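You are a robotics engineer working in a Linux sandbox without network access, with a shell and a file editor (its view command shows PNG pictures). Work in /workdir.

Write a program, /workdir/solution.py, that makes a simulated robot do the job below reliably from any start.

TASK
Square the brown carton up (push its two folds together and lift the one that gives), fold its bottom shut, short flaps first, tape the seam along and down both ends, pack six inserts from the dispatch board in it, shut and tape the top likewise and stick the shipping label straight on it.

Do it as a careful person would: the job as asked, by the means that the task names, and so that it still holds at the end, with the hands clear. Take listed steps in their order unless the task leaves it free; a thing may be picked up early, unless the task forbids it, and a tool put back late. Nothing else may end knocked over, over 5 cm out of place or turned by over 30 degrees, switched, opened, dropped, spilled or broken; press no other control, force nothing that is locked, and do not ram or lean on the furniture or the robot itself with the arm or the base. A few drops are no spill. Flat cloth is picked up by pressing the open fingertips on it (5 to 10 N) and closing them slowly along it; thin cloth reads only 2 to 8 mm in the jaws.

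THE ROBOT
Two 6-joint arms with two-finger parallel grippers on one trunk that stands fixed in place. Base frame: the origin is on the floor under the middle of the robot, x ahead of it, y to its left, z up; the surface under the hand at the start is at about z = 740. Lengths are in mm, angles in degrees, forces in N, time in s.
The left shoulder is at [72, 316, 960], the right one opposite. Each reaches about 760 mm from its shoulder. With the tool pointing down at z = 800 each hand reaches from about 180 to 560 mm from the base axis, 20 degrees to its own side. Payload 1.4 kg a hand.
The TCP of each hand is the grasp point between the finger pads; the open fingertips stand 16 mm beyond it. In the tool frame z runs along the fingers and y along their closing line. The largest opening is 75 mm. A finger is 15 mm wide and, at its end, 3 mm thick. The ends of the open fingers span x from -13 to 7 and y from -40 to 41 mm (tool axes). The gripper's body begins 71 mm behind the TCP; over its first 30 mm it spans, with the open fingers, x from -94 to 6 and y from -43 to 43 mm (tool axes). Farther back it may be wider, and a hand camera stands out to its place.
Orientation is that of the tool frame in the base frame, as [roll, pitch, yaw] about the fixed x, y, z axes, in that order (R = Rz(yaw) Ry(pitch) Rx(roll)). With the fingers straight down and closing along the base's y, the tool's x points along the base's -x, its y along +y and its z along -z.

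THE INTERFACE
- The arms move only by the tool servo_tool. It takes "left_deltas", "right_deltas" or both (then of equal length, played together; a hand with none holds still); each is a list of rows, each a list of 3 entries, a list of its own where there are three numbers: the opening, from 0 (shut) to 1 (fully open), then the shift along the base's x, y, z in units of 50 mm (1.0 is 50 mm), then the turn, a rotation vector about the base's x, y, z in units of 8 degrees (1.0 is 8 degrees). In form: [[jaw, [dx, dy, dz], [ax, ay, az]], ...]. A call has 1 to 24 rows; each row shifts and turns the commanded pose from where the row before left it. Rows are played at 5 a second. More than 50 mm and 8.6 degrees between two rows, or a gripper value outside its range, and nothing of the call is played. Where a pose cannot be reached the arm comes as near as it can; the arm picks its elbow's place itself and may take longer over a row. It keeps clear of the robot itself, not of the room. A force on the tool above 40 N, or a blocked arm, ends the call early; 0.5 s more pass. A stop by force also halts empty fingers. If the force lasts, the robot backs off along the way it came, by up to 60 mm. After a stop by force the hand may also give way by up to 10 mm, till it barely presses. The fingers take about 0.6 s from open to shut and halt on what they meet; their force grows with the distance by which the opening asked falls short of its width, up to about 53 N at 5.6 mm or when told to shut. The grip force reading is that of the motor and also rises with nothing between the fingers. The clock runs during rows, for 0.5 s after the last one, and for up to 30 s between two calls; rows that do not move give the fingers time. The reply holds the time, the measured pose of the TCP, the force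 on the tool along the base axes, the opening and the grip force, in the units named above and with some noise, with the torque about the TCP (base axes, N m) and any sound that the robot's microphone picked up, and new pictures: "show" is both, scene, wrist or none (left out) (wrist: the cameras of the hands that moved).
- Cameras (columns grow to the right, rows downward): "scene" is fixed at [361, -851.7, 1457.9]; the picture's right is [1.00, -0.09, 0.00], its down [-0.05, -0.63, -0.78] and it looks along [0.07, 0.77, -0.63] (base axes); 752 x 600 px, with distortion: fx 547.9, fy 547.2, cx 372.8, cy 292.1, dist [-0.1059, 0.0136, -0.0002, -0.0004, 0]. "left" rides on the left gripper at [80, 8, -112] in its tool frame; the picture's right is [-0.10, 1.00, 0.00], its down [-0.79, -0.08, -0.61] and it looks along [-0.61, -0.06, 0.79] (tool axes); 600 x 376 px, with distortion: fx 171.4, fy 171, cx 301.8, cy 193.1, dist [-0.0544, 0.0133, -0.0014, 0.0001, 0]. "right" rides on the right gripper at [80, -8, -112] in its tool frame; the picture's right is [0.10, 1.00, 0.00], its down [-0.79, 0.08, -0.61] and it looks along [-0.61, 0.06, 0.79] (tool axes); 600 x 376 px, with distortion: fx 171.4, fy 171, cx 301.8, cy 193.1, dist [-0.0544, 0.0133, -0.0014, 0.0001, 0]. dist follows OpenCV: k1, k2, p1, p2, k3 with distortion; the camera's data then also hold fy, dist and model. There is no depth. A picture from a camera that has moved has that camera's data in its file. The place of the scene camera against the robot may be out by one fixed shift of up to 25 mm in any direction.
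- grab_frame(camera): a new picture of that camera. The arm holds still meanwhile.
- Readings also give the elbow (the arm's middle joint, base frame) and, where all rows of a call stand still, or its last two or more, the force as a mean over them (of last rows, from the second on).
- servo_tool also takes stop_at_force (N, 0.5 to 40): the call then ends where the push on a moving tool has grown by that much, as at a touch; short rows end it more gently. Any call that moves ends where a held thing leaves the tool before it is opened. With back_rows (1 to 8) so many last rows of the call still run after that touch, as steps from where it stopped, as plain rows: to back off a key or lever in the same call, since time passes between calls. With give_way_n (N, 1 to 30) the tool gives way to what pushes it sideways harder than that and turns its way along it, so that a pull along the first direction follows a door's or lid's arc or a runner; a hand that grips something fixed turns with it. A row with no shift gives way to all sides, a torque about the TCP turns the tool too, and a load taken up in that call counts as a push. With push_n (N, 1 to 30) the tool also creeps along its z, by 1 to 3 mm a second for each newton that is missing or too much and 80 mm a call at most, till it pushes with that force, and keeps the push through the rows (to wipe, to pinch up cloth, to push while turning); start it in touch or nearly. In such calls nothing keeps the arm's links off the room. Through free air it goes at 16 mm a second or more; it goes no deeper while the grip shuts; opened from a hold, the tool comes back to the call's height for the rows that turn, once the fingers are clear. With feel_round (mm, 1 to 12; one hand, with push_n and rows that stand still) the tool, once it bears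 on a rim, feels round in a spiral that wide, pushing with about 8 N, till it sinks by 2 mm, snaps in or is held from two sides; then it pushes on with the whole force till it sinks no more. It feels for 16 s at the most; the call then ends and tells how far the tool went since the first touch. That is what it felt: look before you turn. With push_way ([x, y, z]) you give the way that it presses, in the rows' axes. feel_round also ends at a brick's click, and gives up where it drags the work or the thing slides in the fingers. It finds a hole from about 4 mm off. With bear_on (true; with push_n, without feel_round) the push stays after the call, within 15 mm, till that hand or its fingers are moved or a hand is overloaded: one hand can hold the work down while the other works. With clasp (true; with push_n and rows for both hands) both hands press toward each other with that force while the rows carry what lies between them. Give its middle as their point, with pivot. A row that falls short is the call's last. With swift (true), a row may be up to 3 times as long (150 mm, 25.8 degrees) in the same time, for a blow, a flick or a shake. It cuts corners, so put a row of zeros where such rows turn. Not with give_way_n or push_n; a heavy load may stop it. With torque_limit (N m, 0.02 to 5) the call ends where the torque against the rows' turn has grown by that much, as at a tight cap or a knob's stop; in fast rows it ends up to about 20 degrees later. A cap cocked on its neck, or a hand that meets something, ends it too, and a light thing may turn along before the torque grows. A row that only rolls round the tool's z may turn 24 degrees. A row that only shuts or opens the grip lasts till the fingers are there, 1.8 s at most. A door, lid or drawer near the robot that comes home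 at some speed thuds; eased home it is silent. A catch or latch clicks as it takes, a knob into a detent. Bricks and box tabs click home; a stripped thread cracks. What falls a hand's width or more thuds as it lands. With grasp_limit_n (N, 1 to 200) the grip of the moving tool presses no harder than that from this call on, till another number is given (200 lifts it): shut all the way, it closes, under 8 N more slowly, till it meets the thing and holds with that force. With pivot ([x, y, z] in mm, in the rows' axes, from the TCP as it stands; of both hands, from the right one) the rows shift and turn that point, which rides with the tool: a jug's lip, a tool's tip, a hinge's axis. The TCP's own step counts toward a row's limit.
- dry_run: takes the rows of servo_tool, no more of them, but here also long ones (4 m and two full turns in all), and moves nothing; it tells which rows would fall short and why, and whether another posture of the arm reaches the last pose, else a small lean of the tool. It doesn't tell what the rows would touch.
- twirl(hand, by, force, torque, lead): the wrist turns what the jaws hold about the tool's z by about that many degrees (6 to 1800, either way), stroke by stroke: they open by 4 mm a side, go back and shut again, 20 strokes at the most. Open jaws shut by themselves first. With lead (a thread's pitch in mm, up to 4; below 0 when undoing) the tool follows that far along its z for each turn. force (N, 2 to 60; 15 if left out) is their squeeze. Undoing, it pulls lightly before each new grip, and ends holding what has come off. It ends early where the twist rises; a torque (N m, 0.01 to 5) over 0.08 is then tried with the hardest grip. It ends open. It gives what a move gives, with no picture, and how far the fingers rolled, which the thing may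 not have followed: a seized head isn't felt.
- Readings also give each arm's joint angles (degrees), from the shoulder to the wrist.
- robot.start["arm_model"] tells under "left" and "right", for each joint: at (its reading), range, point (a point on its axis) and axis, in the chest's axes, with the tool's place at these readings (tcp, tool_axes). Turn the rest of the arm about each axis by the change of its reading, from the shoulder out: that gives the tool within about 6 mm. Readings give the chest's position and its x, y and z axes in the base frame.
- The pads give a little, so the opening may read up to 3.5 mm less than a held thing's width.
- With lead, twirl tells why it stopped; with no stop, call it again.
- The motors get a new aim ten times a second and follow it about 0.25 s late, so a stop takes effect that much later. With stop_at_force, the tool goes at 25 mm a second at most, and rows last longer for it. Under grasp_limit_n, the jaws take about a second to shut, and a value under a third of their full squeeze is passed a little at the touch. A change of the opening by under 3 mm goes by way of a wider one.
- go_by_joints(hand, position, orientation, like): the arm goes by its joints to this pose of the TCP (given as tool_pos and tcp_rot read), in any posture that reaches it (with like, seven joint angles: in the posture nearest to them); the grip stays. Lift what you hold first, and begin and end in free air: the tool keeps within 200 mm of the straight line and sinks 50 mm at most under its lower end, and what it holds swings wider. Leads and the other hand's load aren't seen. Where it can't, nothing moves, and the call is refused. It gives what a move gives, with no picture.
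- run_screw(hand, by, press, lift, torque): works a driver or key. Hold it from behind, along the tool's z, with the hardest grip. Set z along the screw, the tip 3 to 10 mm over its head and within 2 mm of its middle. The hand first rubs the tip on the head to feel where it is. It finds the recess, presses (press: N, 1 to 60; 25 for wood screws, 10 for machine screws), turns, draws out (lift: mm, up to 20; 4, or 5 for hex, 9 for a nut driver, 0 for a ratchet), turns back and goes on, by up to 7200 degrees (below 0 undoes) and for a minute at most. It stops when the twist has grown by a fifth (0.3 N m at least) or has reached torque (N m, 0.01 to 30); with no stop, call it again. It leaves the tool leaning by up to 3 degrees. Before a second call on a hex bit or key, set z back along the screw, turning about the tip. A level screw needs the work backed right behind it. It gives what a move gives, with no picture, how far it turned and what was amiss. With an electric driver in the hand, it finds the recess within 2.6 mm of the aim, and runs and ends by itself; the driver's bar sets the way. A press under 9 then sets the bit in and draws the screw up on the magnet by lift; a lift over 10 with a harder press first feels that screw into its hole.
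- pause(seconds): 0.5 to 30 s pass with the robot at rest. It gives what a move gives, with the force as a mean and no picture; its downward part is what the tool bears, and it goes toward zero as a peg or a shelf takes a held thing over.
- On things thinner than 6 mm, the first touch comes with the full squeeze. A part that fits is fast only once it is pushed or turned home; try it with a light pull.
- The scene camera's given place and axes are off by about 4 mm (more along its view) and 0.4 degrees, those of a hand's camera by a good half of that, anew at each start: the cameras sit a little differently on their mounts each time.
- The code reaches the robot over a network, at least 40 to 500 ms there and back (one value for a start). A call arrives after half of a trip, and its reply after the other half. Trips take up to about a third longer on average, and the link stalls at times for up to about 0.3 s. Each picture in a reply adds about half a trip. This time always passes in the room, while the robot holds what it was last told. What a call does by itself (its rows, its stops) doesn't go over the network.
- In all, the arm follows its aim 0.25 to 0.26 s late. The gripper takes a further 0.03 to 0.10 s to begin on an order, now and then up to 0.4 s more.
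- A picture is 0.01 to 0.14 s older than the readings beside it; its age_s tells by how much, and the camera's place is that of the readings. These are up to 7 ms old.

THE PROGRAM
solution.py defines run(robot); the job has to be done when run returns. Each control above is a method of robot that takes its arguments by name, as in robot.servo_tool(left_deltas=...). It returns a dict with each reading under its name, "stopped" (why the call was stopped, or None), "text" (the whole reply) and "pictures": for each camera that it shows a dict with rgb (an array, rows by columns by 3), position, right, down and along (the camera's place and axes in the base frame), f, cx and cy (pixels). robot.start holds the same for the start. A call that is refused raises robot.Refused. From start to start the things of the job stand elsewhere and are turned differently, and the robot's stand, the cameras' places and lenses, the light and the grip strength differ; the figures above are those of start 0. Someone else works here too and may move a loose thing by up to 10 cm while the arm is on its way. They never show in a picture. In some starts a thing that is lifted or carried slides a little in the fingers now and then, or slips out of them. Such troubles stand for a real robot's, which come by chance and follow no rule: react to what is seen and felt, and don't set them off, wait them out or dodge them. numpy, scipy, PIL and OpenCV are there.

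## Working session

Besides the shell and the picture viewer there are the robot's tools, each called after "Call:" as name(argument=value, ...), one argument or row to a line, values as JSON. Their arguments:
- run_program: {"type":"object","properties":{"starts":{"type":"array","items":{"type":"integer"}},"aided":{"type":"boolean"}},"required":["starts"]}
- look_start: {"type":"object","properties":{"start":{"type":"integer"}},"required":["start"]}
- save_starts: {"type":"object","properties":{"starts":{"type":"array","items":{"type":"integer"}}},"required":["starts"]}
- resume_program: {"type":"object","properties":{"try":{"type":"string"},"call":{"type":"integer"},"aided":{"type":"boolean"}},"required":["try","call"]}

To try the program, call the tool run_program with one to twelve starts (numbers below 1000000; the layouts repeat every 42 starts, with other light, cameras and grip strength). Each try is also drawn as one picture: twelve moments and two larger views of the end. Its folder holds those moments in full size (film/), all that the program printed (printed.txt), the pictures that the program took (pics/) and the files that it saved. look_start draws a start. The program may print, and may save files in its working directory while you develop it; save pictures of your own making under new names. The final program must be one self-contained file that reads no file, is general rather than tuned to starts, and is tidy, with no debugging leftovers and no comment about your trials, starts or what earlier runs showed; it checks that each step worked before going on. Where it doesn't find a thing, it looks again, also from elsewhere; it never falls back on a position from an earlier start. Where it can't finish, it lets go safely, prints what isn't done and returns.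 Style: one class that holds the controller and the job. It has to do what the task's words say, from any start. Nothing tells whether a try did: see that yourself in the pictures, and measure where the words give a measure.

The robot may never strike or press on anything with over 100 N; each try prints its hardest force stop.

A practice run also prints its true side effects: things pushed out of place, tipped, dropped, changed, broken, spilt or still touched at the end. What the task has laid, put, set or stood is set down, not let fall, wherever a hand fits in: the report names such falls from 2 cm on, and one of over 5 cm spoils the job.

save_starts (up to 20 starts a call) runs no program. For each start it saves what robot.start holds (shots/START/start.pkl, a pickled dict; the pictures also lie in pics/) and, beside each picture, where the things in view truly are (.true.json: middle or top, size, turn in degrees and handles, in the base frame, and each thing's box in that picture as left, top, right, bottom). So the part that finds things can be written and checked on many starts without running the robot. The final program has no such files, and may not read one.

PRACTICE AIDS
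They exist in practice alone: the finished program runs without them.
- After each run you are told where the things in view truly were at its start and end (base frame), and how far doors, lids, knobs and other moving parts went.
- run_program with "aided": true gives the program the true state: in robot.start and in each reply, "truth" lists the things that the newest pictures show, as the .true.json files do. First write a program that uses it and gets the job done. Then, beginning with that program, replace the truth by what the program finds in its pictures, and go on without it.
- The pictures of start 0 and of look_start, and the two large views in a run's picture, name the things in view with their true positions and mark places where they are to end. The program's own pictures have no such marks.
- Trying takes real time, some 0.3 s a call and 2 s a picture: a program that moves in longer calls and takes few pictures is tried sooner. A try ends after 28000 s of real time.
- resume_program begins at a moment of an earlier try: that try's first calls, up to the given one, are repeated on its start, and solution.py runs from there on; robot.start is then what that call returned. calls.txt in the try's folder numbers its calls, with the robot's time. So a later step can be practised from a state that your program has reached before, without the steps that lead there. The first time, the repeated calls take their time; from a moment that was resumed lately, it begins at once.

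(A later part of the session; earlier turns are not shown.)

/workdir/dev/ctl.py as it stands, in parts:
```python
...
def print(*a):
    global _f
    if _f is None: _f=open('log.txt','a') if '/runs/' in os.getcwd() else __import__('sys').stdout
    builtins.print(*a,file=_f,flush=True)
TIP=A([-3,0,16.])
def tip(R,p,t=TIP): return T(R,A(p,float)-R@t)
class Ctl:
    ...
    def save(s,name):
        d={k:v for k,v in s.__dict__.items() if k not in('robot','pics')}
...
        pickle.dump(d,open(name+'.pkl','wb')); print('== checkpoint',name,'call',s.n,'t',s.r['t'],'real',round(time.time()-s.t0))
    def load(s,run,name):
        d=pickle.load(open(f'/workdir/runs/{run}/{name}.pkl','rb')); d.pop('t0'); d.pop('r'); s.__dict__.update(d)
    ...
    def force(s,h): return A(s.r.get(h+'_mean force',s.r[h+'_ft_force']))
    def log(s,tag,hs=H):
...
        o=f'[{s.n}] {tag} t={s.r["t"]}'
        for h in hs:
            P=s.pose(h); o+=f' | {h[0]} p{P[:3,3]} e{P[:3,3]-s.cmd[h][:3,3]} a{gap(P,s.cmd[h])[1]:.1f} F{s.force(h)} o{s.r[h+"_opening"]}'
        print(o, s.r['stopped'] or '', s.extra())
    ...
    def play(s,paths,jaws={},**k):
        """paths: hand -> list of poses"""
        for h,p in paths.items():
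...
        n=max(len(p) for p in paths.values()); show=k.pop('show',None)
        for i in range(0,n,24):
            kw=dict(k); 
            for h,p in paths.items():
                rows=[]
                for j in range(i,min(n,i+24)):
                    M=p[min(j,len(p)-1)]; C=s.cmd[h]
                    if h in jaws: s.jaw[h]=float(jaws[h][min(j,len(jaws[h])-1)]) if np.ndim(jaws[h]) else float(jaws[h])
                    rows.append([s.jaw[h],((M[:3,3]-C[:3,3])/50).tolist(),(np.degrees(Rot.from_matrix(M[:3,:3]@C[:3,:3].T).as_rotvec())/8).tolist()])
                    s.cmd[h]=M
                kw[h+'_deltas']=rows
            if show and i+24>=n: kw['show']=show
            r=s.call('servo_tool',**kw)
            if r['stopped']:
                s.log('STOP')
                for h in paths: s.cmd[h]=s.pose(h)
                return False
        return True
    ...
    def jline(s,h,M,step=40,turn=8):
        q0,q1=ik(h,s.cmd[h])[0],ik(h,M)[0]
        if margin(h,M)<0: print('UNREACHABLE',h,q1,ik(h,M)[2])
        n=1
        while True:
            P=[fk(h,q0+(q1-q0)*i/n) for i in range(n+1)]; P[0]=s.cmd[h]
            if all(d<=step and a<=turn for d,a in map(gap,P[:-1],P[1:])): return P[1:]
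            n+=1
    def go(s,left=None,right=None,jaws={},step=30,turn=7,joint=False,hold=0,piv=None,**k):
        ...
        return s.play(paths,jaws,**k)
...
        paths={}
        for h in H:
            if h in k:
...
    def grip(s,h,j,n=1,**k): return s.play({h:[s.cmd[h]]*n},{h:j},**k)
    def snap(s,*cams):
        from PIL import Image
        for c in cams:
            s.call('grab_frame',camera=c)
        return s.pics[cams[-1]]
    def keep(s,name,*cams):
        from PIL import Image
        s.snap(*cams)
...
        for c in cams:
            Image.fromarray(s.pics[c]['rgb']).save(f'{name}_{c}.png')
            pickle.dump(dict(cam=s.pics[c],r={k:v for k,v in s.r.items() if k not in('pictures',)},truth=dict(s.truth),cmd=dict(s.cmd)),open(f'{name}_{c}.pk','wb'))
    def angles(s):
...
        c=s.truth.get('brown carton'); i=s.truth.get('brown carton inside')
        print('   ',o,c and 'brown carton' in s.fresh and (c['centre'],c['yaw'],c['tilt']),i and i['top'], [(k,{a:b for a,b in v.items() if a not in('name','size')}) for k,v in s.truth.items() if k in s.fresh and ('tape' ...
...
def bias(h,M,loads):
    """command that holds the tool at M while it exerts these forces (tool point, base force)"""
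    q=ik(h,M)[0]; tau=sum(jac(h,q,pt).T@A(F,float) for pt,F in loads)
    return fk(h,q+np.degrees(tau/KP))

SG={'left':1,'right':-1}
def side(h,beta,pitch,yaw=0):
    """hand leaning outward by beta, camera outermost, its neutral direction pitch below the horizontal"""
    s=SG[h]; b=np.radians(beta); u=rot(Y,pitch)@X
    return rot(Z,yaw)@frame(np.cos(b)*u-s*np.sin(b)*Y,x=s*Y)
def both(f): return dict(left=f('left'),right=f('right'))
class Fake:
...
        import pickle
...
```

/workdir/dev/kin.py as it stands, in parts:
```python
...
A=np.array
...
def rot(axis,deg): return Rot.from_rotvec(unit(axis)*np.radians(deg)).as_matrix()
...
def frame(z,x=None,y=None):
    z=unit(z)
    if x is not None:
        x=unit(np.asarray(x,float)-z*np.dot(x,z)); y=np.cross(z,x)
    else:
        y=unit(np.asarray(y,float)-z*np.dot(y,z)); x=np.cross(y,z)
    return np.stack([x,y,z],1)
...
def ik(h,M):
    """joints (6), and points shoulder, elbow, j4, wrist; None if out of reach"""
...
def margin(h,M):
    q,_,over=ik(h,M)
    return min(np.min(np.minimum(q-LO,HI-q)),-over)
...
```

View /tmp/m.png

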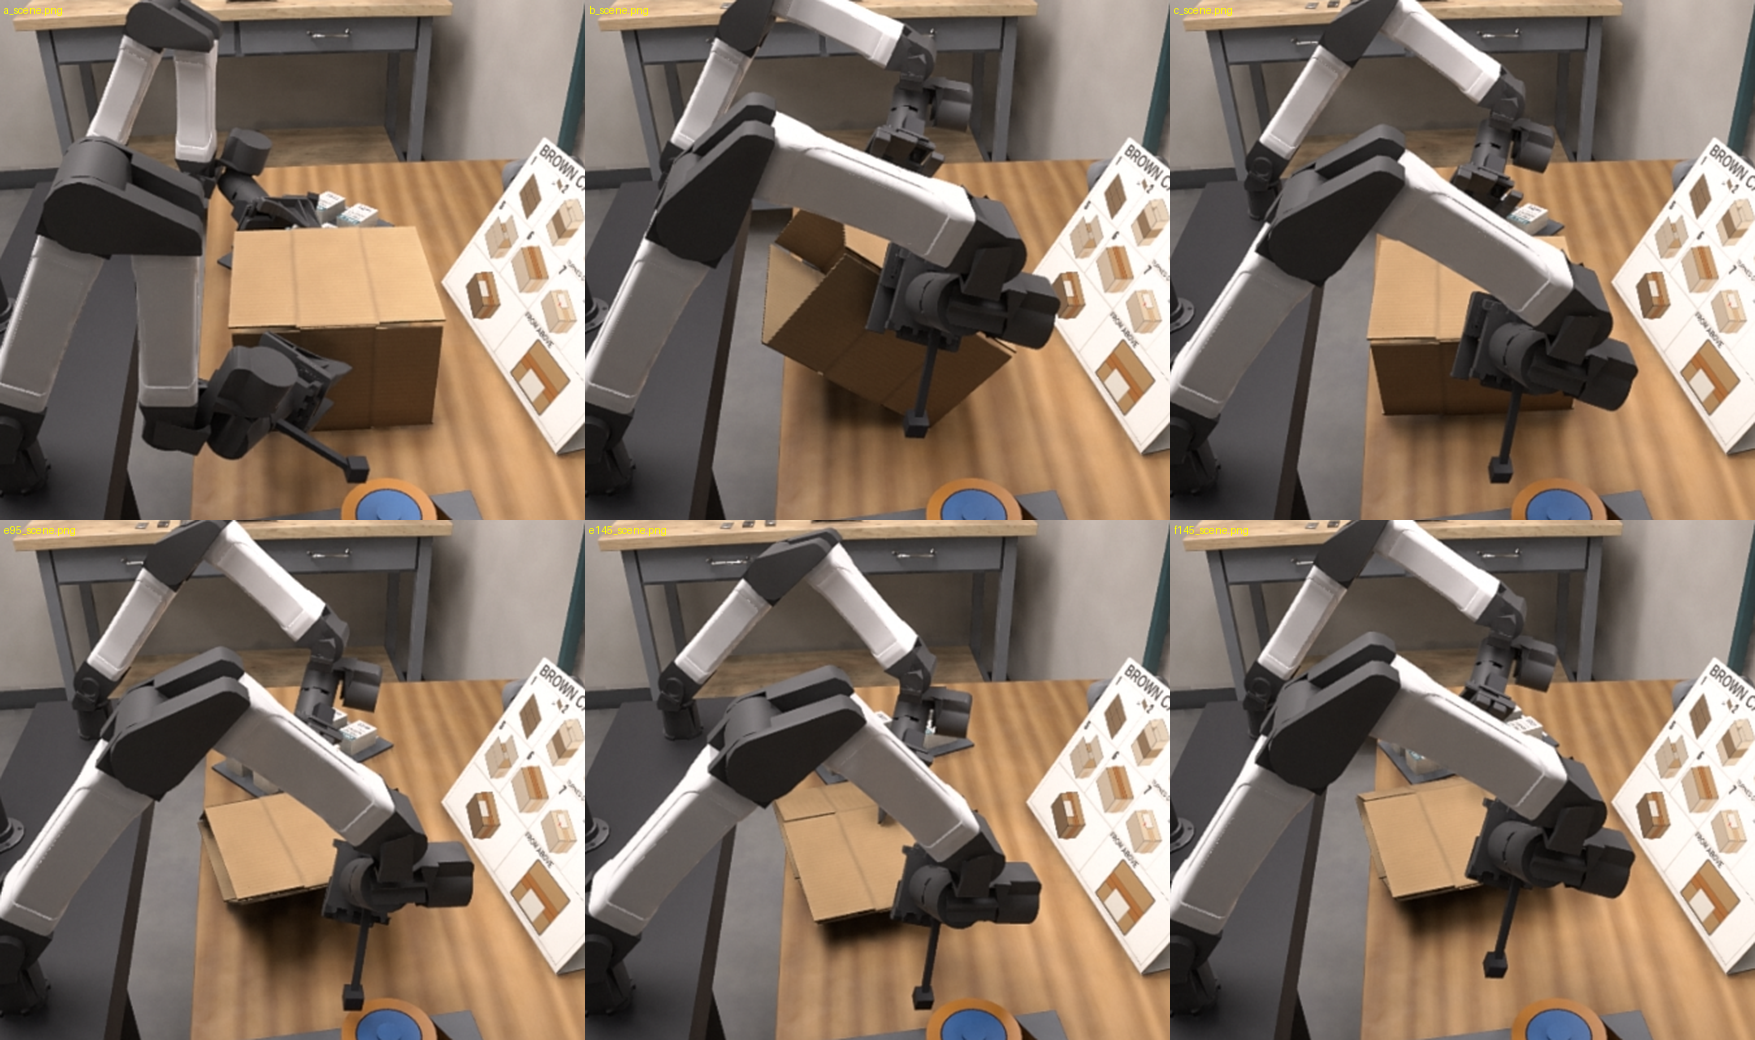

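```bash
cd /workdir/dev; python3 - <<'EOF'
s=open('ctl.py').read()
s=s.replace("""        n=max(len(p) for p in paths.values()); show""","""        for h,p in paths.items():
            for j,M in enumerate(p):
                if margin(h,M)<-1: raise RuntimeError(f'unreachable {h} row {j}/{len(p)} {M[:3,3]} {ik(h,M)[0]} {ik(h,M)[2]:.0f}')
        n=max(len(p) for p in paths.values()); show""")
s=s.replace("    def grip(s,","""    def via(s,**k):
        '''joint-space path through poses'''
        paths={}
        for h in H:
            if h in k:
                C=s.cmd[h]; P=[]
                for M in k.pop(h): P+=s.jline(h,M); s.cmd[h]=M
                s.cmd[h]=C; paths[h]=P+[P[-1]]
        return s.play(paths,**k)
    def grip(s,""")
s+='''
SG={'left':1,'right':-1}
def side(h,beta,pitch,yaw=0):
    """hand leaning outward by beta, camera outermost, its neutral direction pitch below the horizontal"""
    s=SG[h]; b=np.radians(beta); u=rot(Y,pitch)@X
    return rot(Z,yaw)@frame(np.cos(b)*u-s*np.sin(b)*Y,x=s*Y)
def both(f): return dict(left=f('left'),right=f('right'))
class Fake:
    """stands in for the robot, to check reach offline"""
    def __init__(s,run=None,name=None):
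        import pickle
        s.start=pickle.load(open('/workdir/shots/0/start.pkl','rb'))
    def __getattr__(s,n):
        return lambda **k: dict(s.start)
'''
s=s.replace("        s.snap(*cams)\n        for c in cams:\n            Image","        s.snap(*cams)\n        if isinstance(s.robot,Fake): return\n        for c in cams:\n            Image")
s=s.replace("        pickle.dump(d,open(name+'.pkl','wb'));","        if isinstance(s.robot,Fake): return\n        pickle.dump(d,open(name+'.pkl','wb'));")
s=s.replace("    def log(s,tag,hs=H):\n","    def log(s,tag,hs=H):\n        if isinstance(s.robot,Fake): return print(tag,*[(ik(h,s.cmd[h])[0],s.cmd[h][:3,3]) for h in hs])\n")
s=s.replace("    def angles(s):\n","    def angles(s):\n        if isinstance(s.robot,Fake): return\n")
open('ctl.py','w').write(s)
EOF
echo 'cd /workdir; python3 -c "
import solution as S
S.run(S.Fake())"' > fake; chmod +x fake
cd /workdir; cat > solution.py <<'EOF'
import sys; sys.path.insert(0,'/workdir/dev')
from ctl import *
EDGE=A([-13,0,16.])
def clasp(h,cen,yaw,pitch,out,F=0,beta=48):
    Yc=rot(Z,yaw)@Y*SG[h]
    M=tip(side(h,beta,pitch,yaw),A(cen,float)+Yc*(122+out),EDGE)
    return bias(h,M,[(TIP,-Yc*F+Z*(0.7 if F else 0))])
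def run(robot):
    c=Ctl(robot); c.load('007_start0','rel160')
    cen=A([436-38,-24,826.]); yaw=-2
    c.go(**both(lambda h:clasp(h,cen+[0,0,110],yaw,50,50)),joint=True,jaws=dict(left=0,right=0))
    c.go(**both(lambda h:clasp(h,cen,yaw,50,25)),hold=1); c.log('beside'); c.keep('a','scene','left')
    c.go(**both(lambda h:clasp(h,cen,yaw,50,0,5)),step=6,hold=2); c.log('clasped'); c.snap('scene'); c.angles()
    c.go(**both(lambda h:[clasp(h,cen+[x,0,z],yaw,50+p,0,5) for x,z,p in [(5,50,5),(15,100,20),(20,135,45)]]),step=12,turn=4,hold=3); c.log('turned'); c.keep('b','scene'); c.angles()
    c.go(**both(lambda h:clasp(h,[418,-24,905],yaw,100,0,5)),step=8,hold=1); c.log('down'); c.snap('scene'); c.angles()
    c.go(**both(lambda h:clasp(h,[418,-24,912],yaw,95,30)),step=8,hold=1); c.log('released'); c.keep('c','scene','left'); c.angles()
    c.save('stood')
    t=c.truth['brown carton inside']; cx,cy=t['top'][:2]; yaw=(t['yaw']+180)%180-90; print(t)
    if isinstance(robot,Fake): cx,cy=418,-24
    elif abs(c.truth['brown carton left wall']['centre'][2]-876)>8: return
    def flap(h,a,r=65,off=0):
        s=SG[h]; a=np.radians(a); y=118-r*np.sin(a)+off*np.cos(a); z=926+r*np.cos(a)+off*np.sin(a)
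        return tip(side(h,32,68,yaw),A([cx,cy,0])+rot(Z,yaw)@[0,s*y,z],EDGE)
    c.via(**both(lambda h:[flap(h,0,60,35)])); c.log('at flaps'); c.keep('d','scene','left'); c.angles()
    for top in [60,95,120,145]:
        c.go(**both(lambda h:[flap(h,a,60) for a in range(0,top+1,5)]),step=12,hold=1); c.log(f'fold {top}'); c.keep(f'e{top}','scene'); c.angles()
        c.go(**both(lambda h:[flap(h,a,60) for a in range(top,0,-15)]),step=22,hold=1); c.log(f'rel {top}'); c.keep(f'f{top}','scene'); c.angles()
    c.save('short')
EOF
dev/fake
```

```text
beside (array([ 13.1,  16.5, 151.2, -35.4,  49.7, -78.8]), array([403.2, 143.5, 826.8])) (array([  4.3,  12.4, 156.1, -33.4,  46.3, -83.3]), array([ 391.5, -191.5,  826.8]))
clasped (array([ 19.7,  17.4, 149.8, -40.7,  49.3, -74.5]), array([399.4,  97.8, 841.2])) (array([ 11.4,  13.4, 155.6, -39.9,  46.1, -78. ]), array([ 390.6, -147.2,  839.5]))
turned (array([ 14.4,  24. ,  84.2,  62.6,  37.6, -73.5]), array([420.8,  98.1, 973.2])) (array([  7.4,  19.5,  90.6,  64.5,  37.2, -77.8]), array([ 412.5, -147.1,  972.7]))
down (array([ 14. ,  30.5,  87.7,  58. ,  36.6, -73.8]), array([421.6,  98. , 917.1])) (array([  7.1,  26.2,  94.3,  59.3,  36.5, -78.2]), array([ 413.4, -147.1,  916.6]))
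released (array([  8.7,  26.5,  92.4,  58.7,  41.9, -80. ]), array([424.1, 148.5, 913. ])) (array([  1.4,  22.6,  98. ,  60.5,  41.8, -84.9]), array([ 412.1, -196.5,  913. ]))
{'name': 'brown carton inside', 'top': [391.0, -28.0, 828.0], 'size': [228.0, 158.0], 'yaw': -92.0}
at flaps (array([ 18.1,   1.9, 105.3,  42.9,  65.1, -73.5]), array([421.5, 148.5, 992.2])) (array([ 10.9,  -3.4, 110.4,  44.5,  63.5, -76.6]), array([ 409.5, -196.3,  992.2]))
fold 60 (array([ 31.8,   9.1, 105. ,  31.5,  72.4, -61.1]), array([418.5,  61.6, 962.2])) (array([ 26.2,   2.9, 111.8,  31.3,  71.5, -62.5]), array([ 412.5, -109.4,  962.2]))
rel 60 (array([ 26.4,   5.1, 102.9,  39.2,  69.4, -65.8]), array([419.8,  98. , 990.1])) (array([ 20.1,  -0.9, 108.9,  39.8,  68.2, -67.9]), array([ 411.2, -145.8,  990.1]))
fold 95 (array([ 32.9,  11.7, 110.1,  23.4,  73.1, -60.1]), array([418.2,  53.8, 927. ])) (array([ 27.4,   5.6, 117.2,  22.9,  72.2, -61.5]), array([ 412.8, -101.6,  927. ]))
rel 95 (array([ 24.8,   4.3, 103.2,  40.1,  68.6, -67.3]), array([420.1, 108.3, 992. ])) (array([ 18.3,  -1.6, 109.1,  41. ,  67.3, -69.6]), array([ 410.9, -156.1,  992. ]))
fold 120 (array([ 31.8,  12.9, 114.6,  18. ,  72.4, -61.1]), array([418.5,  61.6, 902.2])) (array([ 26.2,   7. , 121.7,  17.4,  71.5, -62.5]), array([ 412.5, -109.4,  902.2]))
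rel 120 (array([ 26.4,   5.1, 102.9,  39.2,  69.4, -65.8]), array([419.8,  98. , 990.1])) (array([ 20.1,  -0.9, 108.9,  39.8,  68.2, -67.9]), array([ 411.2, -145.8,  990.1]))
fold 145 (array([ 29.3,  13.2, 119. ,  14.1,  71. , -63.3]), array([419.1,  79.1, 883. ])) (array([ 23.3,   7.5, 125.8,  13.5,  69.9, -65. ]), array([ 411.9, -126.9,  883. ]))
rel 145 (array([ 25.6,   4.6, 103. ,  39.7,  69. , -66.5]), array([419.9, 103.1, 991.3])) (array([ 19.2,  -1.3, 109. ,  40.4,  67.7, -68.7]), array([ 411.1, -150.9,  991.3]))
```

```bash
cd /workdir; ls; ls runs dev; cat solution.py; cat dev/ctl.py
```

```text
dev
pics
runs
shots
solution.py
start0
dev:
__pycache__
ctl.py
fake
geo.py
kin.py
lg
mont.py

runs:
004_start0
005_start0
006_start0
007_start0
008_start0
009_start0
010_start0
import sys; sys.path.insert(0,'/workdir/dev')
from ctl import *
EDGE=A([-13,0,16.])
def clasp(h,cen,yaw,pitch,out,F=0,beta=48):
    Yc=rot(Z,yaw)@Y*SG[h]
    M=tip(side(h,beta,pitch,yaw),A(cen,float)+Yc*(122+out),EDGE)
    return bias(h,M,[(TIP,-Yc*F+Z*(0.7 if F else 0))])
def run(robot):
    c=Ctl(robot); c.load('007_start0','rel160')
    cen=A([436-38,-24,826.]); yaw=-2
    c.go(**both(lambda h:clasp(h,cen+[0,0,110],yaw,50,50)),joint=True,jaws=dict(left=0,right=0))
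    c.go(**both(lambda h:clasp(h,cen,yaw,50,25)),hold=1); c.log('beside'); c.keep('a','scene','left')
    c.go(**both(lambda h:clasp(h,cen,yaw,50,0,5)),step=6,hold=2); c.log('clasped'); c.snap('scene'); c.angles()
    c.go(**both(lambda h:[clasp(h,cen+[x,0,z],yaw,50+p,0,5) for x,z,p in [(5,50,5),(15,100,20),(20,135,45)]]),step=12,turn=4,hold=3); c.log('turned'); c.keep('b','scene'); c.angles()
    c.go(**both(lambda h:clasp(h,[418,-24,905],yaw,100,0,5)),step=8,hold=1); c.log('down'); c.snap('scene'); c.angles()
    c.go(**both(lambda h:clasp(h,[418,-24,912],yaw,95,30)),step=8,hold=1); c.log('released'); c.keep('c','scene','left'); c.angles()
    c.save('stood')
    t=c.truth['brown carton inside']; cx,cy=t['top'][:2]; yaw=(t['yaw']+180)%180-90; print(t)
    if isinstance(robot,Fake): cx,cy=418,-24
    elif abs(c.truth['brown carton left wall']['centre'][2]-876)>8: return
    def flap(h,a,r=65,off=0):
        s=SG[h]; a=np.radians(a); y=118-r*np.sin(a)+off*np.cos(a); z=926+r*np.cos(a)+off*np.sin(a)
        return tip(side(h,32,68,yaw),A([cx,cy,0])+rot(Z,yaw)@[0,s*y,z],EDGE)
    c.via(**both(lambda h:[flap(h,0,60,35)])); c.log('at flaps'); c.keep('d','scene','left'); c.angles()
    for top in [60,95,120,145]:
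        c.go(**both(lambda h:[flap(h,a,60) for a in range(0,top+1,5)]),step=12,hold=1); c.log(f'fold {top}'); c.keep(f'e{top}','scene'); c.angles()
        c.go(**both(lambda h:[flap(h,a,60) for a in range(top,0,-15)]),step=22,hold=1); c.log(f'rel {top}'); c.keep(f'f{top}','scene'); c.angles()
    c.save('short')
import numpy as np, time, pickle, os
from kin import *
np.set_printoptions(precision=1,suppress=True,linewidth=150)
H=('left','right')
def lerp(M0,M1,t,piv=None):
    rv=Rot.from_matrix(M1[:3,:3]@M0[:3,:3].T).as_rotvec()
    R=Rot.from_rotvec(rv*t).as_matrix()@M0[:3,:3]
    piv=np.zeros(3) if piv is None else np.asarray(piv,float)
    return T(R,ap(M0,piv)*(1-t)+ap(M1,piv)*t-R@piv)
def gap(M0,M1):
    return np.linalg.norm(M1[:3,3]-M0[:3,3]),np.degrees(Rot.from_matrix(M1[:3,:3]@M0[:3,:3].T).magnitude())
def shift(M,d): M=M.copy(); M[:3,3]+=d; return M
import builtins
_f=None
def print(*a):
    global _f
    if _f is None: _f=open('log.txt','a') if '/runs/' in os.getcwd() else __import__('sys').stdout
    builtins.print(*a,file=_f,flush=True)
TIP=A([-3,0,16.])
def tip(R,p,t=TIP): return T(R,A(p,float)-R@t)
class Ctl:
    def __init__(s,robot):
        s.robot=robot; s.r=robot.start; s.n=0; s.pics=dict(robot.start['pictures']); s.truth={}
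        s.cmd={h:s.pose(h) for h in H}; s.jaw={h:min(1,s.r[h+'_opening']/75) for h in H}
        s.t0=time.time(); s.note(s.r)
    def note(s,r):
        if r.get('truth'): s.fresh={t['name'] for t in r['truth']}
        for t in r.get('truth') or []:
            if t['name']!='insert': s.truth[t['name']]=t
        s.pics.update(r.get('pictures') or {})
    def call(s,name,**k):
        r=getattr(s.robot,name)(**k); s.n+=1; s.note(r)
        if 't' in r: s.r=r
        return r
    def save(s,name):
        d={k:v for k,v in s.__dict__.items() if k not in('robot','pics')}
        if isinstance(s.robot,Fake): return
        pickle.dump(d,open(name+'.pkl','wb')); print('== checkpoint',name,'call',s.n,'t',s.r['t'],'real',round(time.time()-s.t0))
    def load(s,run,name):
        d=pickle.load(open(f'/workdir/runs/{run}/{name}.pkl','rb')); d.pop('t0'); d.pop('r'); s.__dict__.update(d)
    def pose(s,h): return T(Rot.from_euler('xyz',s.r[h+'_tcp_rot'],degrees=True).as_matrix(),s.r[h+'_tool_pos'])
    def force(s,h): return A(s.r.get(h+'_mean force',s.r[h+'_ft_force']))
    def log(s,tag,hs=H):
        if isinstance(s.robot,Fake): return print(tag,*[(ik(h,s.cmd[h])[0],s.cmd[h][:3,3]) for h in hs])
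        o=f'[{s.n}] {tag} t={s.r["t"]}'
        for h in hs:
            P=s.pose(h); o+=f' | {h[0]} p{P[:3,3]} e{P[:3,3]-s.cmd[h][:3,3]} a{gap(P,s.cmd[h])[1]:.1f} F{s.force(h)} o{s.r[h+"_opening"]}'
        print(o, s.r['stopped'] or '', s.extra())
    def extra(s):
        return [l for l in s.r['text'].split('\n') if not l.startswith(('t:','left_','right_','chest','left joints','right joints'))] or ''
    def play(s,paths,jaws={},**k):
        """paths: hand -> list of poses"""
        for h,p in paths.items():
            for j,M in enumerate(p):
                if margin(h,M)<-1: raise RuntimeError(f'unreachable {h} row {j}/{len(p)} {M[:3,3]} {ik(h,M)[0]} {ik(h,M)[2]:.0f}')
        n=max(len(p) for p in paths.values()); show=k.pop('show',None)
        for i in range(0,n,24):
            kw=dict(k); 
            for h,p in paths.items():
                rows=[]
                for j in range(i,min(n,i+24)):
                    M=p[min(j,len(p)-1)]; C=s.cmd[h]
                    if h in jaws: s.jaw[h]=float(jaws[h][min(j,len(jaws[h])-1)]) if np.ndim(jaws[h]) else float(jaws[h])
                    rows.append([s.jaw[h],((M[:3,3]-C[:3,3])/50).tolist(),(np.degrees(Rot.from_matrix(M[:3,:3]@C[:3,:3].T).as_rotvec())/8).tolist()])
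                    s.cmd[h]=M
                kw[h+'_deltas']=rows
            if show and i+24>=n: kw['show']=show
            r=s.call('servo_tool',**kw)
            if r['stopped']:
                s.log('STOP')
                for h in paths: s.cmd[h]=s.pose(h)
                return False
        return True
    def line(s,h,Ms,step=30,turn=7,piv=None):
        out=[]; C=s.cmd[h]
        for M in Ms:
            d,a=gap(C,M); n=max(1,int(np.ceil(max(d/step,a/turn))))
            out+=[lerp(C,M,(i+1)/n,piv) for i in range(n)]; C=M
        return out
    def jline(s,h,M,step=40,turn=8):
        q0,q1=ik(h,s.cmd[h])[0],ik(h,M)[0]
        if margin(h,M)<0: print('UNREACHABLE',h,q1,ik(h,M)[2])
        n=1
        while True:
            P=[fk(h,q0+(q1-q0)*i/n) for i in range(n+1)]; P[0]=s.cmd[h]
            if all(d<=step and a<=turn for d,a in map(gap,P[:-1],P[1:])): return P[1:]
            n+=1
    def go(s,left=None,right=None,jaws={},step=30,turn=7,joint=False,hold=0,piv=None,**k):
        paths={}
        for h,M in (('left',left),('right',right)):
            if M is None: continue
            if joint: paths[h]=s.jline(h,M)
            else:
                Ms=M if isinstance(M,list) else [M]
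                for m in Ms:
                    if margin(h,m)<0: print('UNREACHABLE',h,ik(h,m)[0],ik(h,m)[2])
                paths[h]=s.line(h,Ms,step,turn,piv)
            paths[h]+=[paths[h][-1]]*hold
        return s.play(paths,jaws,**k)
    def via(s,**k):
        '''joint-space path through poses'''
        paths={}
        for h in H:
            if h in k:
                C=s.cmd[h]; P=[]
                for M in k.pop(h): P+=s.jline(h,M); s.cmd[h]=M
                s.cmd[h]=C; paths[h]=P+[P[-1]]
        return s.play(paths,**k)
    def grip(s,h,j,n=1,**k): return s.play({h:[s.cmd[h]]*n},{h:j},**k)
    def snap(s,*cams):
        from PIL import Image
        for c in cams:
            s.call('grab_frame',camera=c)
        return s.pics[cams[-1]]
    def keep(s,name,*cams):
        from PIL import Image
        s.snap(*cams)
        if isinstance(s.robot,Fake): return
        for c in cams:
            Image.fromarray(s.pics[c]['rgb']).save(f'{name}_{c}.png')
            pickle.dump(dict(cam=s.pics[c],r={k:v for k,v in s.r.items() if k not in('pictures',)},truth=dict(s.truth),cmd=dict(s.cmd)),open(f'{name}_{c}.pk','wb'))
    def angles(s):
        if isinstance(s.robot,Fake): return
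        o=' '.join(f"{k[13:].replace(' bottom flap','B').replace(' top flap','T').replace(' wall','W')}={v['now']:.0f}" for k,v in sorted(s.truth.items()) if 'now' in v and k in s.fresh)
        c=s.truth.get('brown carton'); i=s.truth.get('brown carton inside')
        print('   ',o,c and 'brown carton' in s.fresh and (c['centre'],c['yaw'],c['tilt']),i and i['top'], [(k,{a:b for a,b in v.items() if a not in('name','size')}) for k,v in s.truth.items() if k in s.fresh and ('tape' in k)])
def campose(pos,target,up,h='right'):
    """tool pose whose camera stands at pos, with tool z toward the target"""
    R=frame(A(target,float)-pos,x=up)
    return T(R,A(pos,float)-R@A([80,8 if h=='left' else -8,-112]))
KP=A([80,80,80,10,10,10.])
def jac(h,q,pt):
    P0=ap(fk(h,q),pt)
    return np.stack([(ap(fk(h,q+0.01*e),pt)-P0)/np.radians(0.01)/1000 for e in np.eye(6)],1)
def bias(h,M,loads):
    """command that holds the tool at M while it exerts these forces (tool point, base force)"""
    q=ik(h,M)[0]; tau=sum(jac(h,q,pt).T@A(F,float) for pt,F in loads)
    return fk(h,q+np.degrees(tau/KP))

SG={'left':1,'right':-1}
def side(h,beta,pitch,yaw=0):
    """hand leaning outward by beta, camera outermost, its neutral direction pitch below the horizontal"""
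    s=SG[h]; b=np.radians(beta); u=rot(Y,pitch)@X
    return rot(Z,yaw)@frame(np.cos(b)*u-s*np.sin(b)*Y,x=s*Y)
def both(f): return dict(left=f('left'),right=f('right'))
class Fake:
    """stands in for the robot, to check reach offline"""
    def __init__(s,run=None,name=None):
        import pickle
        s.start=pickle.load(open('/workdir/shots/0/start.pkl','rb'))
    def __getattr__(s,n):
        return lambda **k: dict(s.start)
```

```bash
cd /workdir; cat dev/kin.py; cat dev/geo.py; cat dev/mont.py; cat dev/lg; cat dev/fake
```

```text
import numpy as np
from scipy.spatial.transform import Rotation as Rot
A=np.array
def unit(v): v=np.asarray(v,float); return v/np.linalg.norm(v)
def rot(axis,deg): return Rot.from_rotvec(unit(axis)*np.radians(deg)).as_matrix()
def T(R=np.eye(3),p=(0,0,0)):
    M=np.eye(4); M[:3,:3]=R; M[:3,3]=p; return M
def inv(M): return T(M[:3,:3].T,-M[:3,:3].T@M[:3,3])
def ap(M,P): return np.asarray(P,float)@M[:3,:3].T+M[:3,3]
def frame(z,x=None,y=None):
    z=unit(z)
    if x is not None:
        x=unit(np.asarray(x,float)-z*np.dot(x,z)); y=np.cross(z,x)
    else:
        y=unit(np.asarray(y,float)-z*np.dot(y,z)); x=np.cross(y,z)
    return np.stack([x,y,z],1)
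X,Y,Z=np.eye(3)
DOWN=frame(-Z,x=-X)
LO=A([-148,-88,2,-88,2,-118.]); HI=A([173,118,175,88,178,118.])
L1,L2,L3,SH=264.0,252.2,74.1,20.0
WR=A([-44.0,0,-166.2])
FA=13.77
def ik(h,M):
    """joints (6), and points shoulder, elbow, j4, wrist; None if out of reach"""
    s=1 if h=='left' else -1
    R=M[:3,:3]; W=ap(M,WR); b=A([60,300*s,960.])
    d=W-b; a=np.arctan2(d[1],d[0]); r=A([np.cos(a),np.sin(a),0]); n=np.cross(Z,r)
    z=R[:,2]; u=unit(z-n*(z@n))
    q5=np.degrees(np.arcsin(np.clip(z@n,-1,1)))
    J4=W-L3*u; S=b+SH*r; e=J4-S; D=np.linalg.norm(e)
    over=D-(L1+L2)
    D=np.clip(D,30,L1+L2-1e-6)
    el=np.arctan2(e[2],e@r); al=np.arccos(np.clip((L1*L1+D*D-L2*L2)/(2*L1*D),-1,1))
    up=el+al; E=S+L1*(np.cos(up)*r+np.sin(up)*Z)
    f=J4-E; fa=np.degrees(np.arctan2(f[2],f@r))
    q2=90-np.degrees(up); q3=90-q2-fa+FA
    q4=(fa-FA)-np.degrees(np.arctan2(u[2],u@r)); q4=(q4+180)%360-180
    a5=np.cross(u,n)
    q6=np.degrees(np.arctan2(np.cross(-a5,R[:,0])@z,-a5@R[:,0]))
    q=A([-s*np.degrees(a),q2,q3,q4,90+s*q5,-s*q6])
    return q,(S,E,J4,W),over
def margin(h,M):
    q,_,over=ik(h,M)
    return min(np.min(np.minimum(q-LO,HI-q)),-over)
def fk(h,q):
    s=1 if h=='left' else -1
    a=np.radians(-s*q[0]); r=A([np.cos(a),np.sin(a),0]); n=np.cross(Z,r)
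    d=lambda deg: np.cos(np.radians(deg))*r+np.sin(np.radians(deg))*Z
    up=90-q[1]; fa=up-q[2]+FA; u=d(fa-FA-q[3])
    W=A([60,300*s,960.])+SH*r+L1*d(up)+L2*d(fa)+L3*u
    b=np.radians(s*(q[4]-90)); z=np.cos(b)*u+np.sin(b)*n
    R=frame(z,x=rot(z,-s*q[5])@np.cross(n,u))
    return T(R,W-R@WR)
def fk_model(m,q7):
    M=np.eye(4)
    for at,pt,ax,q in zip(m['at'],m['point'],m['axis'],q7):
        if np.linalg.norm(ax)<.5: continue
        R=rot(ax,q-at); M=M@T(R,A(pt)-R@A(pt))
    return T(p=(0,0,960))@M@T(A(m['tool_axes']).T,m['tcp'])
if __name__=='__main__':
    import pickle
    np.set_printoptions(precision=1,suppress=True)
    S=pickle.load(open('../shots/0/start.pkl','rb'))
    rng=np.random.default_rng(0)
    for h in ['left','right']:
        m=S['arm_model'][h]
        for k in range(4):
            q=A(m['at'])+rng.normal(0,25,7)*(k>0); q[2]=0
            M=fk_model(m,q); print(h,np.delete(q,2),ik(h,M)[0],abs(fk(h,np.delete(q,2))-M).max())
import numpy as np, cv2, json, pickle
from PIL import Image
def project(cam, P):
    P=np.asarray(P,float); d=P-np.asarray(cam['position'])
    z=d@np.asarray(cam['along']); z=np.where(z<1,np.nan,z)
    x=d@np.asarray(cam['right'])/z; y=d@np.asarray(cam['down'])/z
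    k1,k2,p1,p2,k3=cam['dist']; r2=x*x+y*y
    s=1+k1*r2+k2*r2*r2+k3*r2**3
    xd=x*s+2*p1*x*y+p2*(r2+2*x*x); yd=y*s+p1*(r2+2*y*y)+2*p2*x*y
    return np.stack([cam['f']*xd+cam['cx'],cam['fy']*yd+cam['cy']],-1)
def ray(cam, uv):
    uv=np.asarray(uv,float).reshape(-1,1,2)
    K=np.array([[cam['f'],0,cam['cx']],[0,cam['fy'],cam['cy']],[0,0,1]])
    n=cv2.undistortPointsIter(uv,K,np.asarray(cam['dist'],float),None,None,(3,40,1e-8)).reshape(-1,2)
    d=n[:,:1]*np.asarray(cam['right'])+n[:,1:]*np.asarray(cam['down'])+np.asarray(cam['along'])
    return d/np.linalg.norm(d,axis=1,keepdims=True)
def onplane(cam,uv,z):
    d=ray(cam,uv); p=np.asarray(cam['position']); return p+d*((z-p[2])/d[:,2])[:,None]
def topview(cam,z,x0=100,x1=900,y0=-750,y1=750,res=2.0):
    xs=np.arange(x1,x0,-res); ys=np.arange(y1,y0,-res)
    X,Y=np.meshgrid(xs,ys,indexing='ij')
    uv=np.nan_to_num(project(cam,np.stack([X,Y,np.full_like(X,z)],-1)),nan=-10).astype(np.float32)
    return cv2.remap(cam['rgb'],uv[...,0],uv[...,1],cv2.INTER_CUBIC)
def loadcam(path):
    c=json.load(open(path.replace('.png','.json'))); c['rgb']=np.array(Image.open(path).convert('RGB')); return c
import sys
from PIL import Image, ImageDraw
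def mont(files,cols=2,scale=1.0,out='/tmp/m.png',crop=None):
    ims=[Image.open(f).convert('RGB') for f in files]
    if crop: ims=[i.crop(crop) for i in ims]
    ims=[i.resize((int(i.width*scale),int(i.height*scale)),Image.LANCZOS) for i in ims]
    w=max(i.width for i in ims); h=max(i.height for i in ims)
    W=Image.new('RGB',(w*cols,h*((len(ims)+cols-1)//cols)))
    for k,(i,f) in enumerate(zip(ims,files)):
        ImageDraw.Draw(i).text((4,4),f.split('/')[-1],fill=(255,255,0)); W.paste(i,((k%cols)*w,(k//cols)*h))
    W.save(out)
if __name__=='__main__':
    a=sys.argv[1:]; crop=None
    if ',' in a[2]: crop=tuple(map(int,a.pop(2).split(',')))
    mont(a[2:],int(a[0]),float(a[1]),crop=crop)
cd /workdir/runs; d=$(ls -d */ | tail -1); cd $d; echo $d; cat printed.txt | tail -20; cut -c1-${1:-250} log.txt
cd /workdir; python3 -c "
import solution as S
S.run(S.Fake())"
```

Call:
resume_program(
  try="007_start0",
  call=82,
  aided=true,
)

```text
start 0: the program ran to its end; ended at 126 s after 13 calls; force stops 0; side effects: none; picture: runs/011_start0/film.png
truly, at the start (base frame, mm): brown carton middle [429.0, 29.0, 742.0], turned -92.0 degrees; insert middle [388.0, 241.0, 765.0], turned 134.0 degrees; brown carton inside top [384.0, 30.0, 828.0], turned -92.0 degrees; insert middle [330.0, 299.0, 765.0], turned 136.0 degrees; insert middle [474.0, 443.0, 765.0], turned 133.0 degrees; insert middle [460.0, 313.0, 765.0], turned 135.0 degrees; insert middle [402.0, 371.0, 765.0], turned 137.0 degrees; insert middle [532.0, 386.0, 765.0], turned 136.0 degrees; shipping label middle [485.0, -489.0, 823.0], turned -86.0 degrees; brown carton front bottom flap middle [335.0, 32.0, 742.0], turned to 0.0 degrees (shut 90.0, open 0.0); brown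 carton left bottom flap middle [340.0, 67.0, 749.0], turned to 0.0 degrees (shut 90.0, open 0.0); brown carton back bottom flap middle [330.0, -138.0, 752.0], turned to 0.0 degrees (shut 90.0, open 0.0); brown carton right bottom flap middle [333.0, -173.0, 745.0], turned to -0.0 degrees (shut 90.0, open 0.0); brown carton left wall middle [430.0, 64.0, 749.0], turned to 2.0 degrees (shut 90.0, open 0.0); brown carton back wall middle [424.0, -141.0, 752.0], turned to 178.0 degrees (shut 90.0, open 0.0); brown carton right wall middle [423.0, -176.0, 745.0], turned to 2.0 degrees (shut 90.0, open 0.0)
truly, at the end (base frame, mm): brown carton middle [342.0, -28.0, 742.0], turned -90.0 degrees; shipping label middle [485.0, -489.0, 823.0], turned -86.0 degrees; brown carton right top flap middle [433.0, -152.0, 828.0], turned to -0.1 degrees (shut 90.0, open 0.0); brown carton left top flap middle [431.0, 92.0, 829.0], turned to -0.0 degrees (shut 90.0, open 0.0); brown carton right wall middle [343.0, -152.0, 829.0], turned to 88.1 degrees (shut 90.0, open 0.0); brown carton left wall middle [341.0, 92.0, 829.0], turned to 88.1 degrees (shut 90.0, open 0.0); brown carton back top flap middle [436.0, -32.0, 915.0], turned to 0.3 degrees (shut 90.0, open 0.0); brown carton back wall middle [342.0, -33.0, 915.0], turned to 91.9 degrees (shut 90.0, open 0.0); brown carton right bottom flap middle [253.0, -152.0, 828.0], turned to 1.4 degrees (shut 90.0, open 0.0); brown carton left bottom flap middle [251.0, 90.0, 829.0], turned to 1.4 degrees (shut 90.0, open 0.0); blue tape gun middle [433.0, -357.0, 777.0], turned 3.0 degrees; brown carton back bottom flap middle [248.0, -34.0, 915.0], turned to 0.4 degrees (shut 90.0, open 0.0); dispatch board middle [434.0, 345.0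, 744.0], turned 135.0 degrees; brown carton front bottom flap middle [248.0, -28.0, 742.0], turned to 0.3 degrees (shut 90.0, open 0.0); taping board middle [435.0, -423.0, 744.0], turned -86.0 degrees; label feeder middle [511.0, -487.0, 785.0], turned -86.0 degrees
truly, parts that move: brown carton front bottom flap turns from 90 (shut) to 0 (open) degrees: 0 at the start, 0 to 0.3 on the way, 0.3 at the end; brown carton left bottom flap turns from 90 (shut) to 0 (open) degrees: 0 at the start, 0 to 2.2 on the way, 1.4 at the end; brown carton back bottom flap turns from 90 (shut) to 0 (open) degrees: 0 at the start, 0 to 0.4 on the way, 0.4 at the end; brown carton right bottom flap turns from 90 (shut) to 0 (open) degrees: -0 at the start, -0 to 3.3 on the way, 1.4 at the end; brown carton left wall turns from 90 (shut) to 0 (open) degrees: 2 at the start, 2 to 94 on the way, 88.1 at the end; brown carton back wall turns from 90 (shut) to 0 (open) degrees: 178 at the start, 86 to 178 on the way, 91.9 at the end; brown carton right wall turns from 90 (shut) to 0 (open) degrees: 2 at the start, 2 to 94 on the way, 88.1 at the end; brown carton right top flap turns from 90 (shut) to 0 (open) degrees: -0 at the start, -0.1 to -0 on the way, -0.1 at the end
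```

```bash
cd /workdir; dev/lg; ls runs/011_start0; cd runs/011_start0; python3 ../../dev/mont.py 2 0.9 a_scene.png b_scene.png c_scene.png a_left.png
```

```text
011_start0/
[84] beside t=110.1 | l p[402.8 143.3 830.4] e[-0.4 -0.2  3.6] a0.5 F[0.6 1.1 1.6] o0.0 | r p[ 389.6 -192.9  827.7] e[-1.9 -1.4  0.9] a0.7 F[ 0.7 -1.6  2.3] o0.0  
[87] clasped t=114.0 | l p[401.3 117.9 835.9] e[ 1.9 20.1 -5.3] a4.3 F[-3.1  7.9  3.6] o0.0 | r p[ 395.8 -165.3  837.8] e[  5.2 -18.1  -1.7] a4.2 F[-1.6 -7.6  3.2] o0.0  
    backB=0 backW=89 leftB=0 leftT=0 leftW=91 rightB=0 rightT=-0 rightW=91 ([441.0, -27.0, 742.0], -91.0, 0) [391.0, -28.0, 828.0] []
[89] turned t=119.3 | l p[420.6 117.3 963.6] e[-0.2 19.2 -9.6] a5.8 F[-5.5  4.2 -2.6] o0.0 | r p[ 411.4 -166.   963.5] e[ -1.1 -18.9  -9.2] a5.5 F[-4.5 -3.4 -2. ] o0.0  
    backB=0 backT=0 backW=95 frontB=0 frontT=1 leftB=2 leftT=0 leftW=85 rightB=3 rightT=-0 rightW=85 ([373.0, -20.0, 859.0], -90.0, 45) [403.0, -16.0, 951.0] []
[91] down t=122.4 | l p[421.5 116.  930.4] e[-0.1 18.  13.3] a3.8 F[-0.4  6.4  6. ] o0.0 | r p[ 414.  -167.5  927.3] e[  0.6 -20.4  10.7] a4.6 F[-1.4 -6.6  4.9] o0.0  
    backB=0 backT=0 backW=91 frontB=0 frontT=7 leftB=1 leftT=-0 leftW=89 rightB=2 rightT=-0 rightW=89 ([367.0, -24.0, 836.0], -89.0, 49) [403.0, -24.0, 927.0] []
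[93] released t=125.2 | l p[421.7 142.9 907.9] e[-2.4 -5.6 -5.1] a2.4 F[ 4.2  0.1 -0.2] o0.0 | r p[ 413.7 -191.   911.6] e[ 1.6  5.5 -1.4] a1.6 F[4.5 0.8 0. ] o0.0  
    backB=0 backT=0 backW=92 frontB=0 leftB=1 leftT=-0 leftW=88 rightB=1 rightT=-0 rightW=88 ([342.0, -28.0, 742.0], -90.0, 0) [403.0, -24.0, 927.0] [('blue tape gun', {'centre': [433.0, -357.0, 777.0], 'yaw': 3.0, 'tilt': 0, 'foot_top_z': [748.0, 80
== checkpoint stood call 95 t 125.2 real 41
{'name': 'brown carton inside', 'top': [403.0, -24.0, 927.0], 'size': [228.0, 158.0], 'yaw': -89.0}
a_left.pk
a_left.png
a_scene.pk
a_scene.png
b_scene.pk
b_scene.png
c_left.pk
c_left.png
c_scene.pk
c_scene.png
calls.txt
film
film.png
log.txt
pics
printed.txt
solution.py
stood.pkl
```

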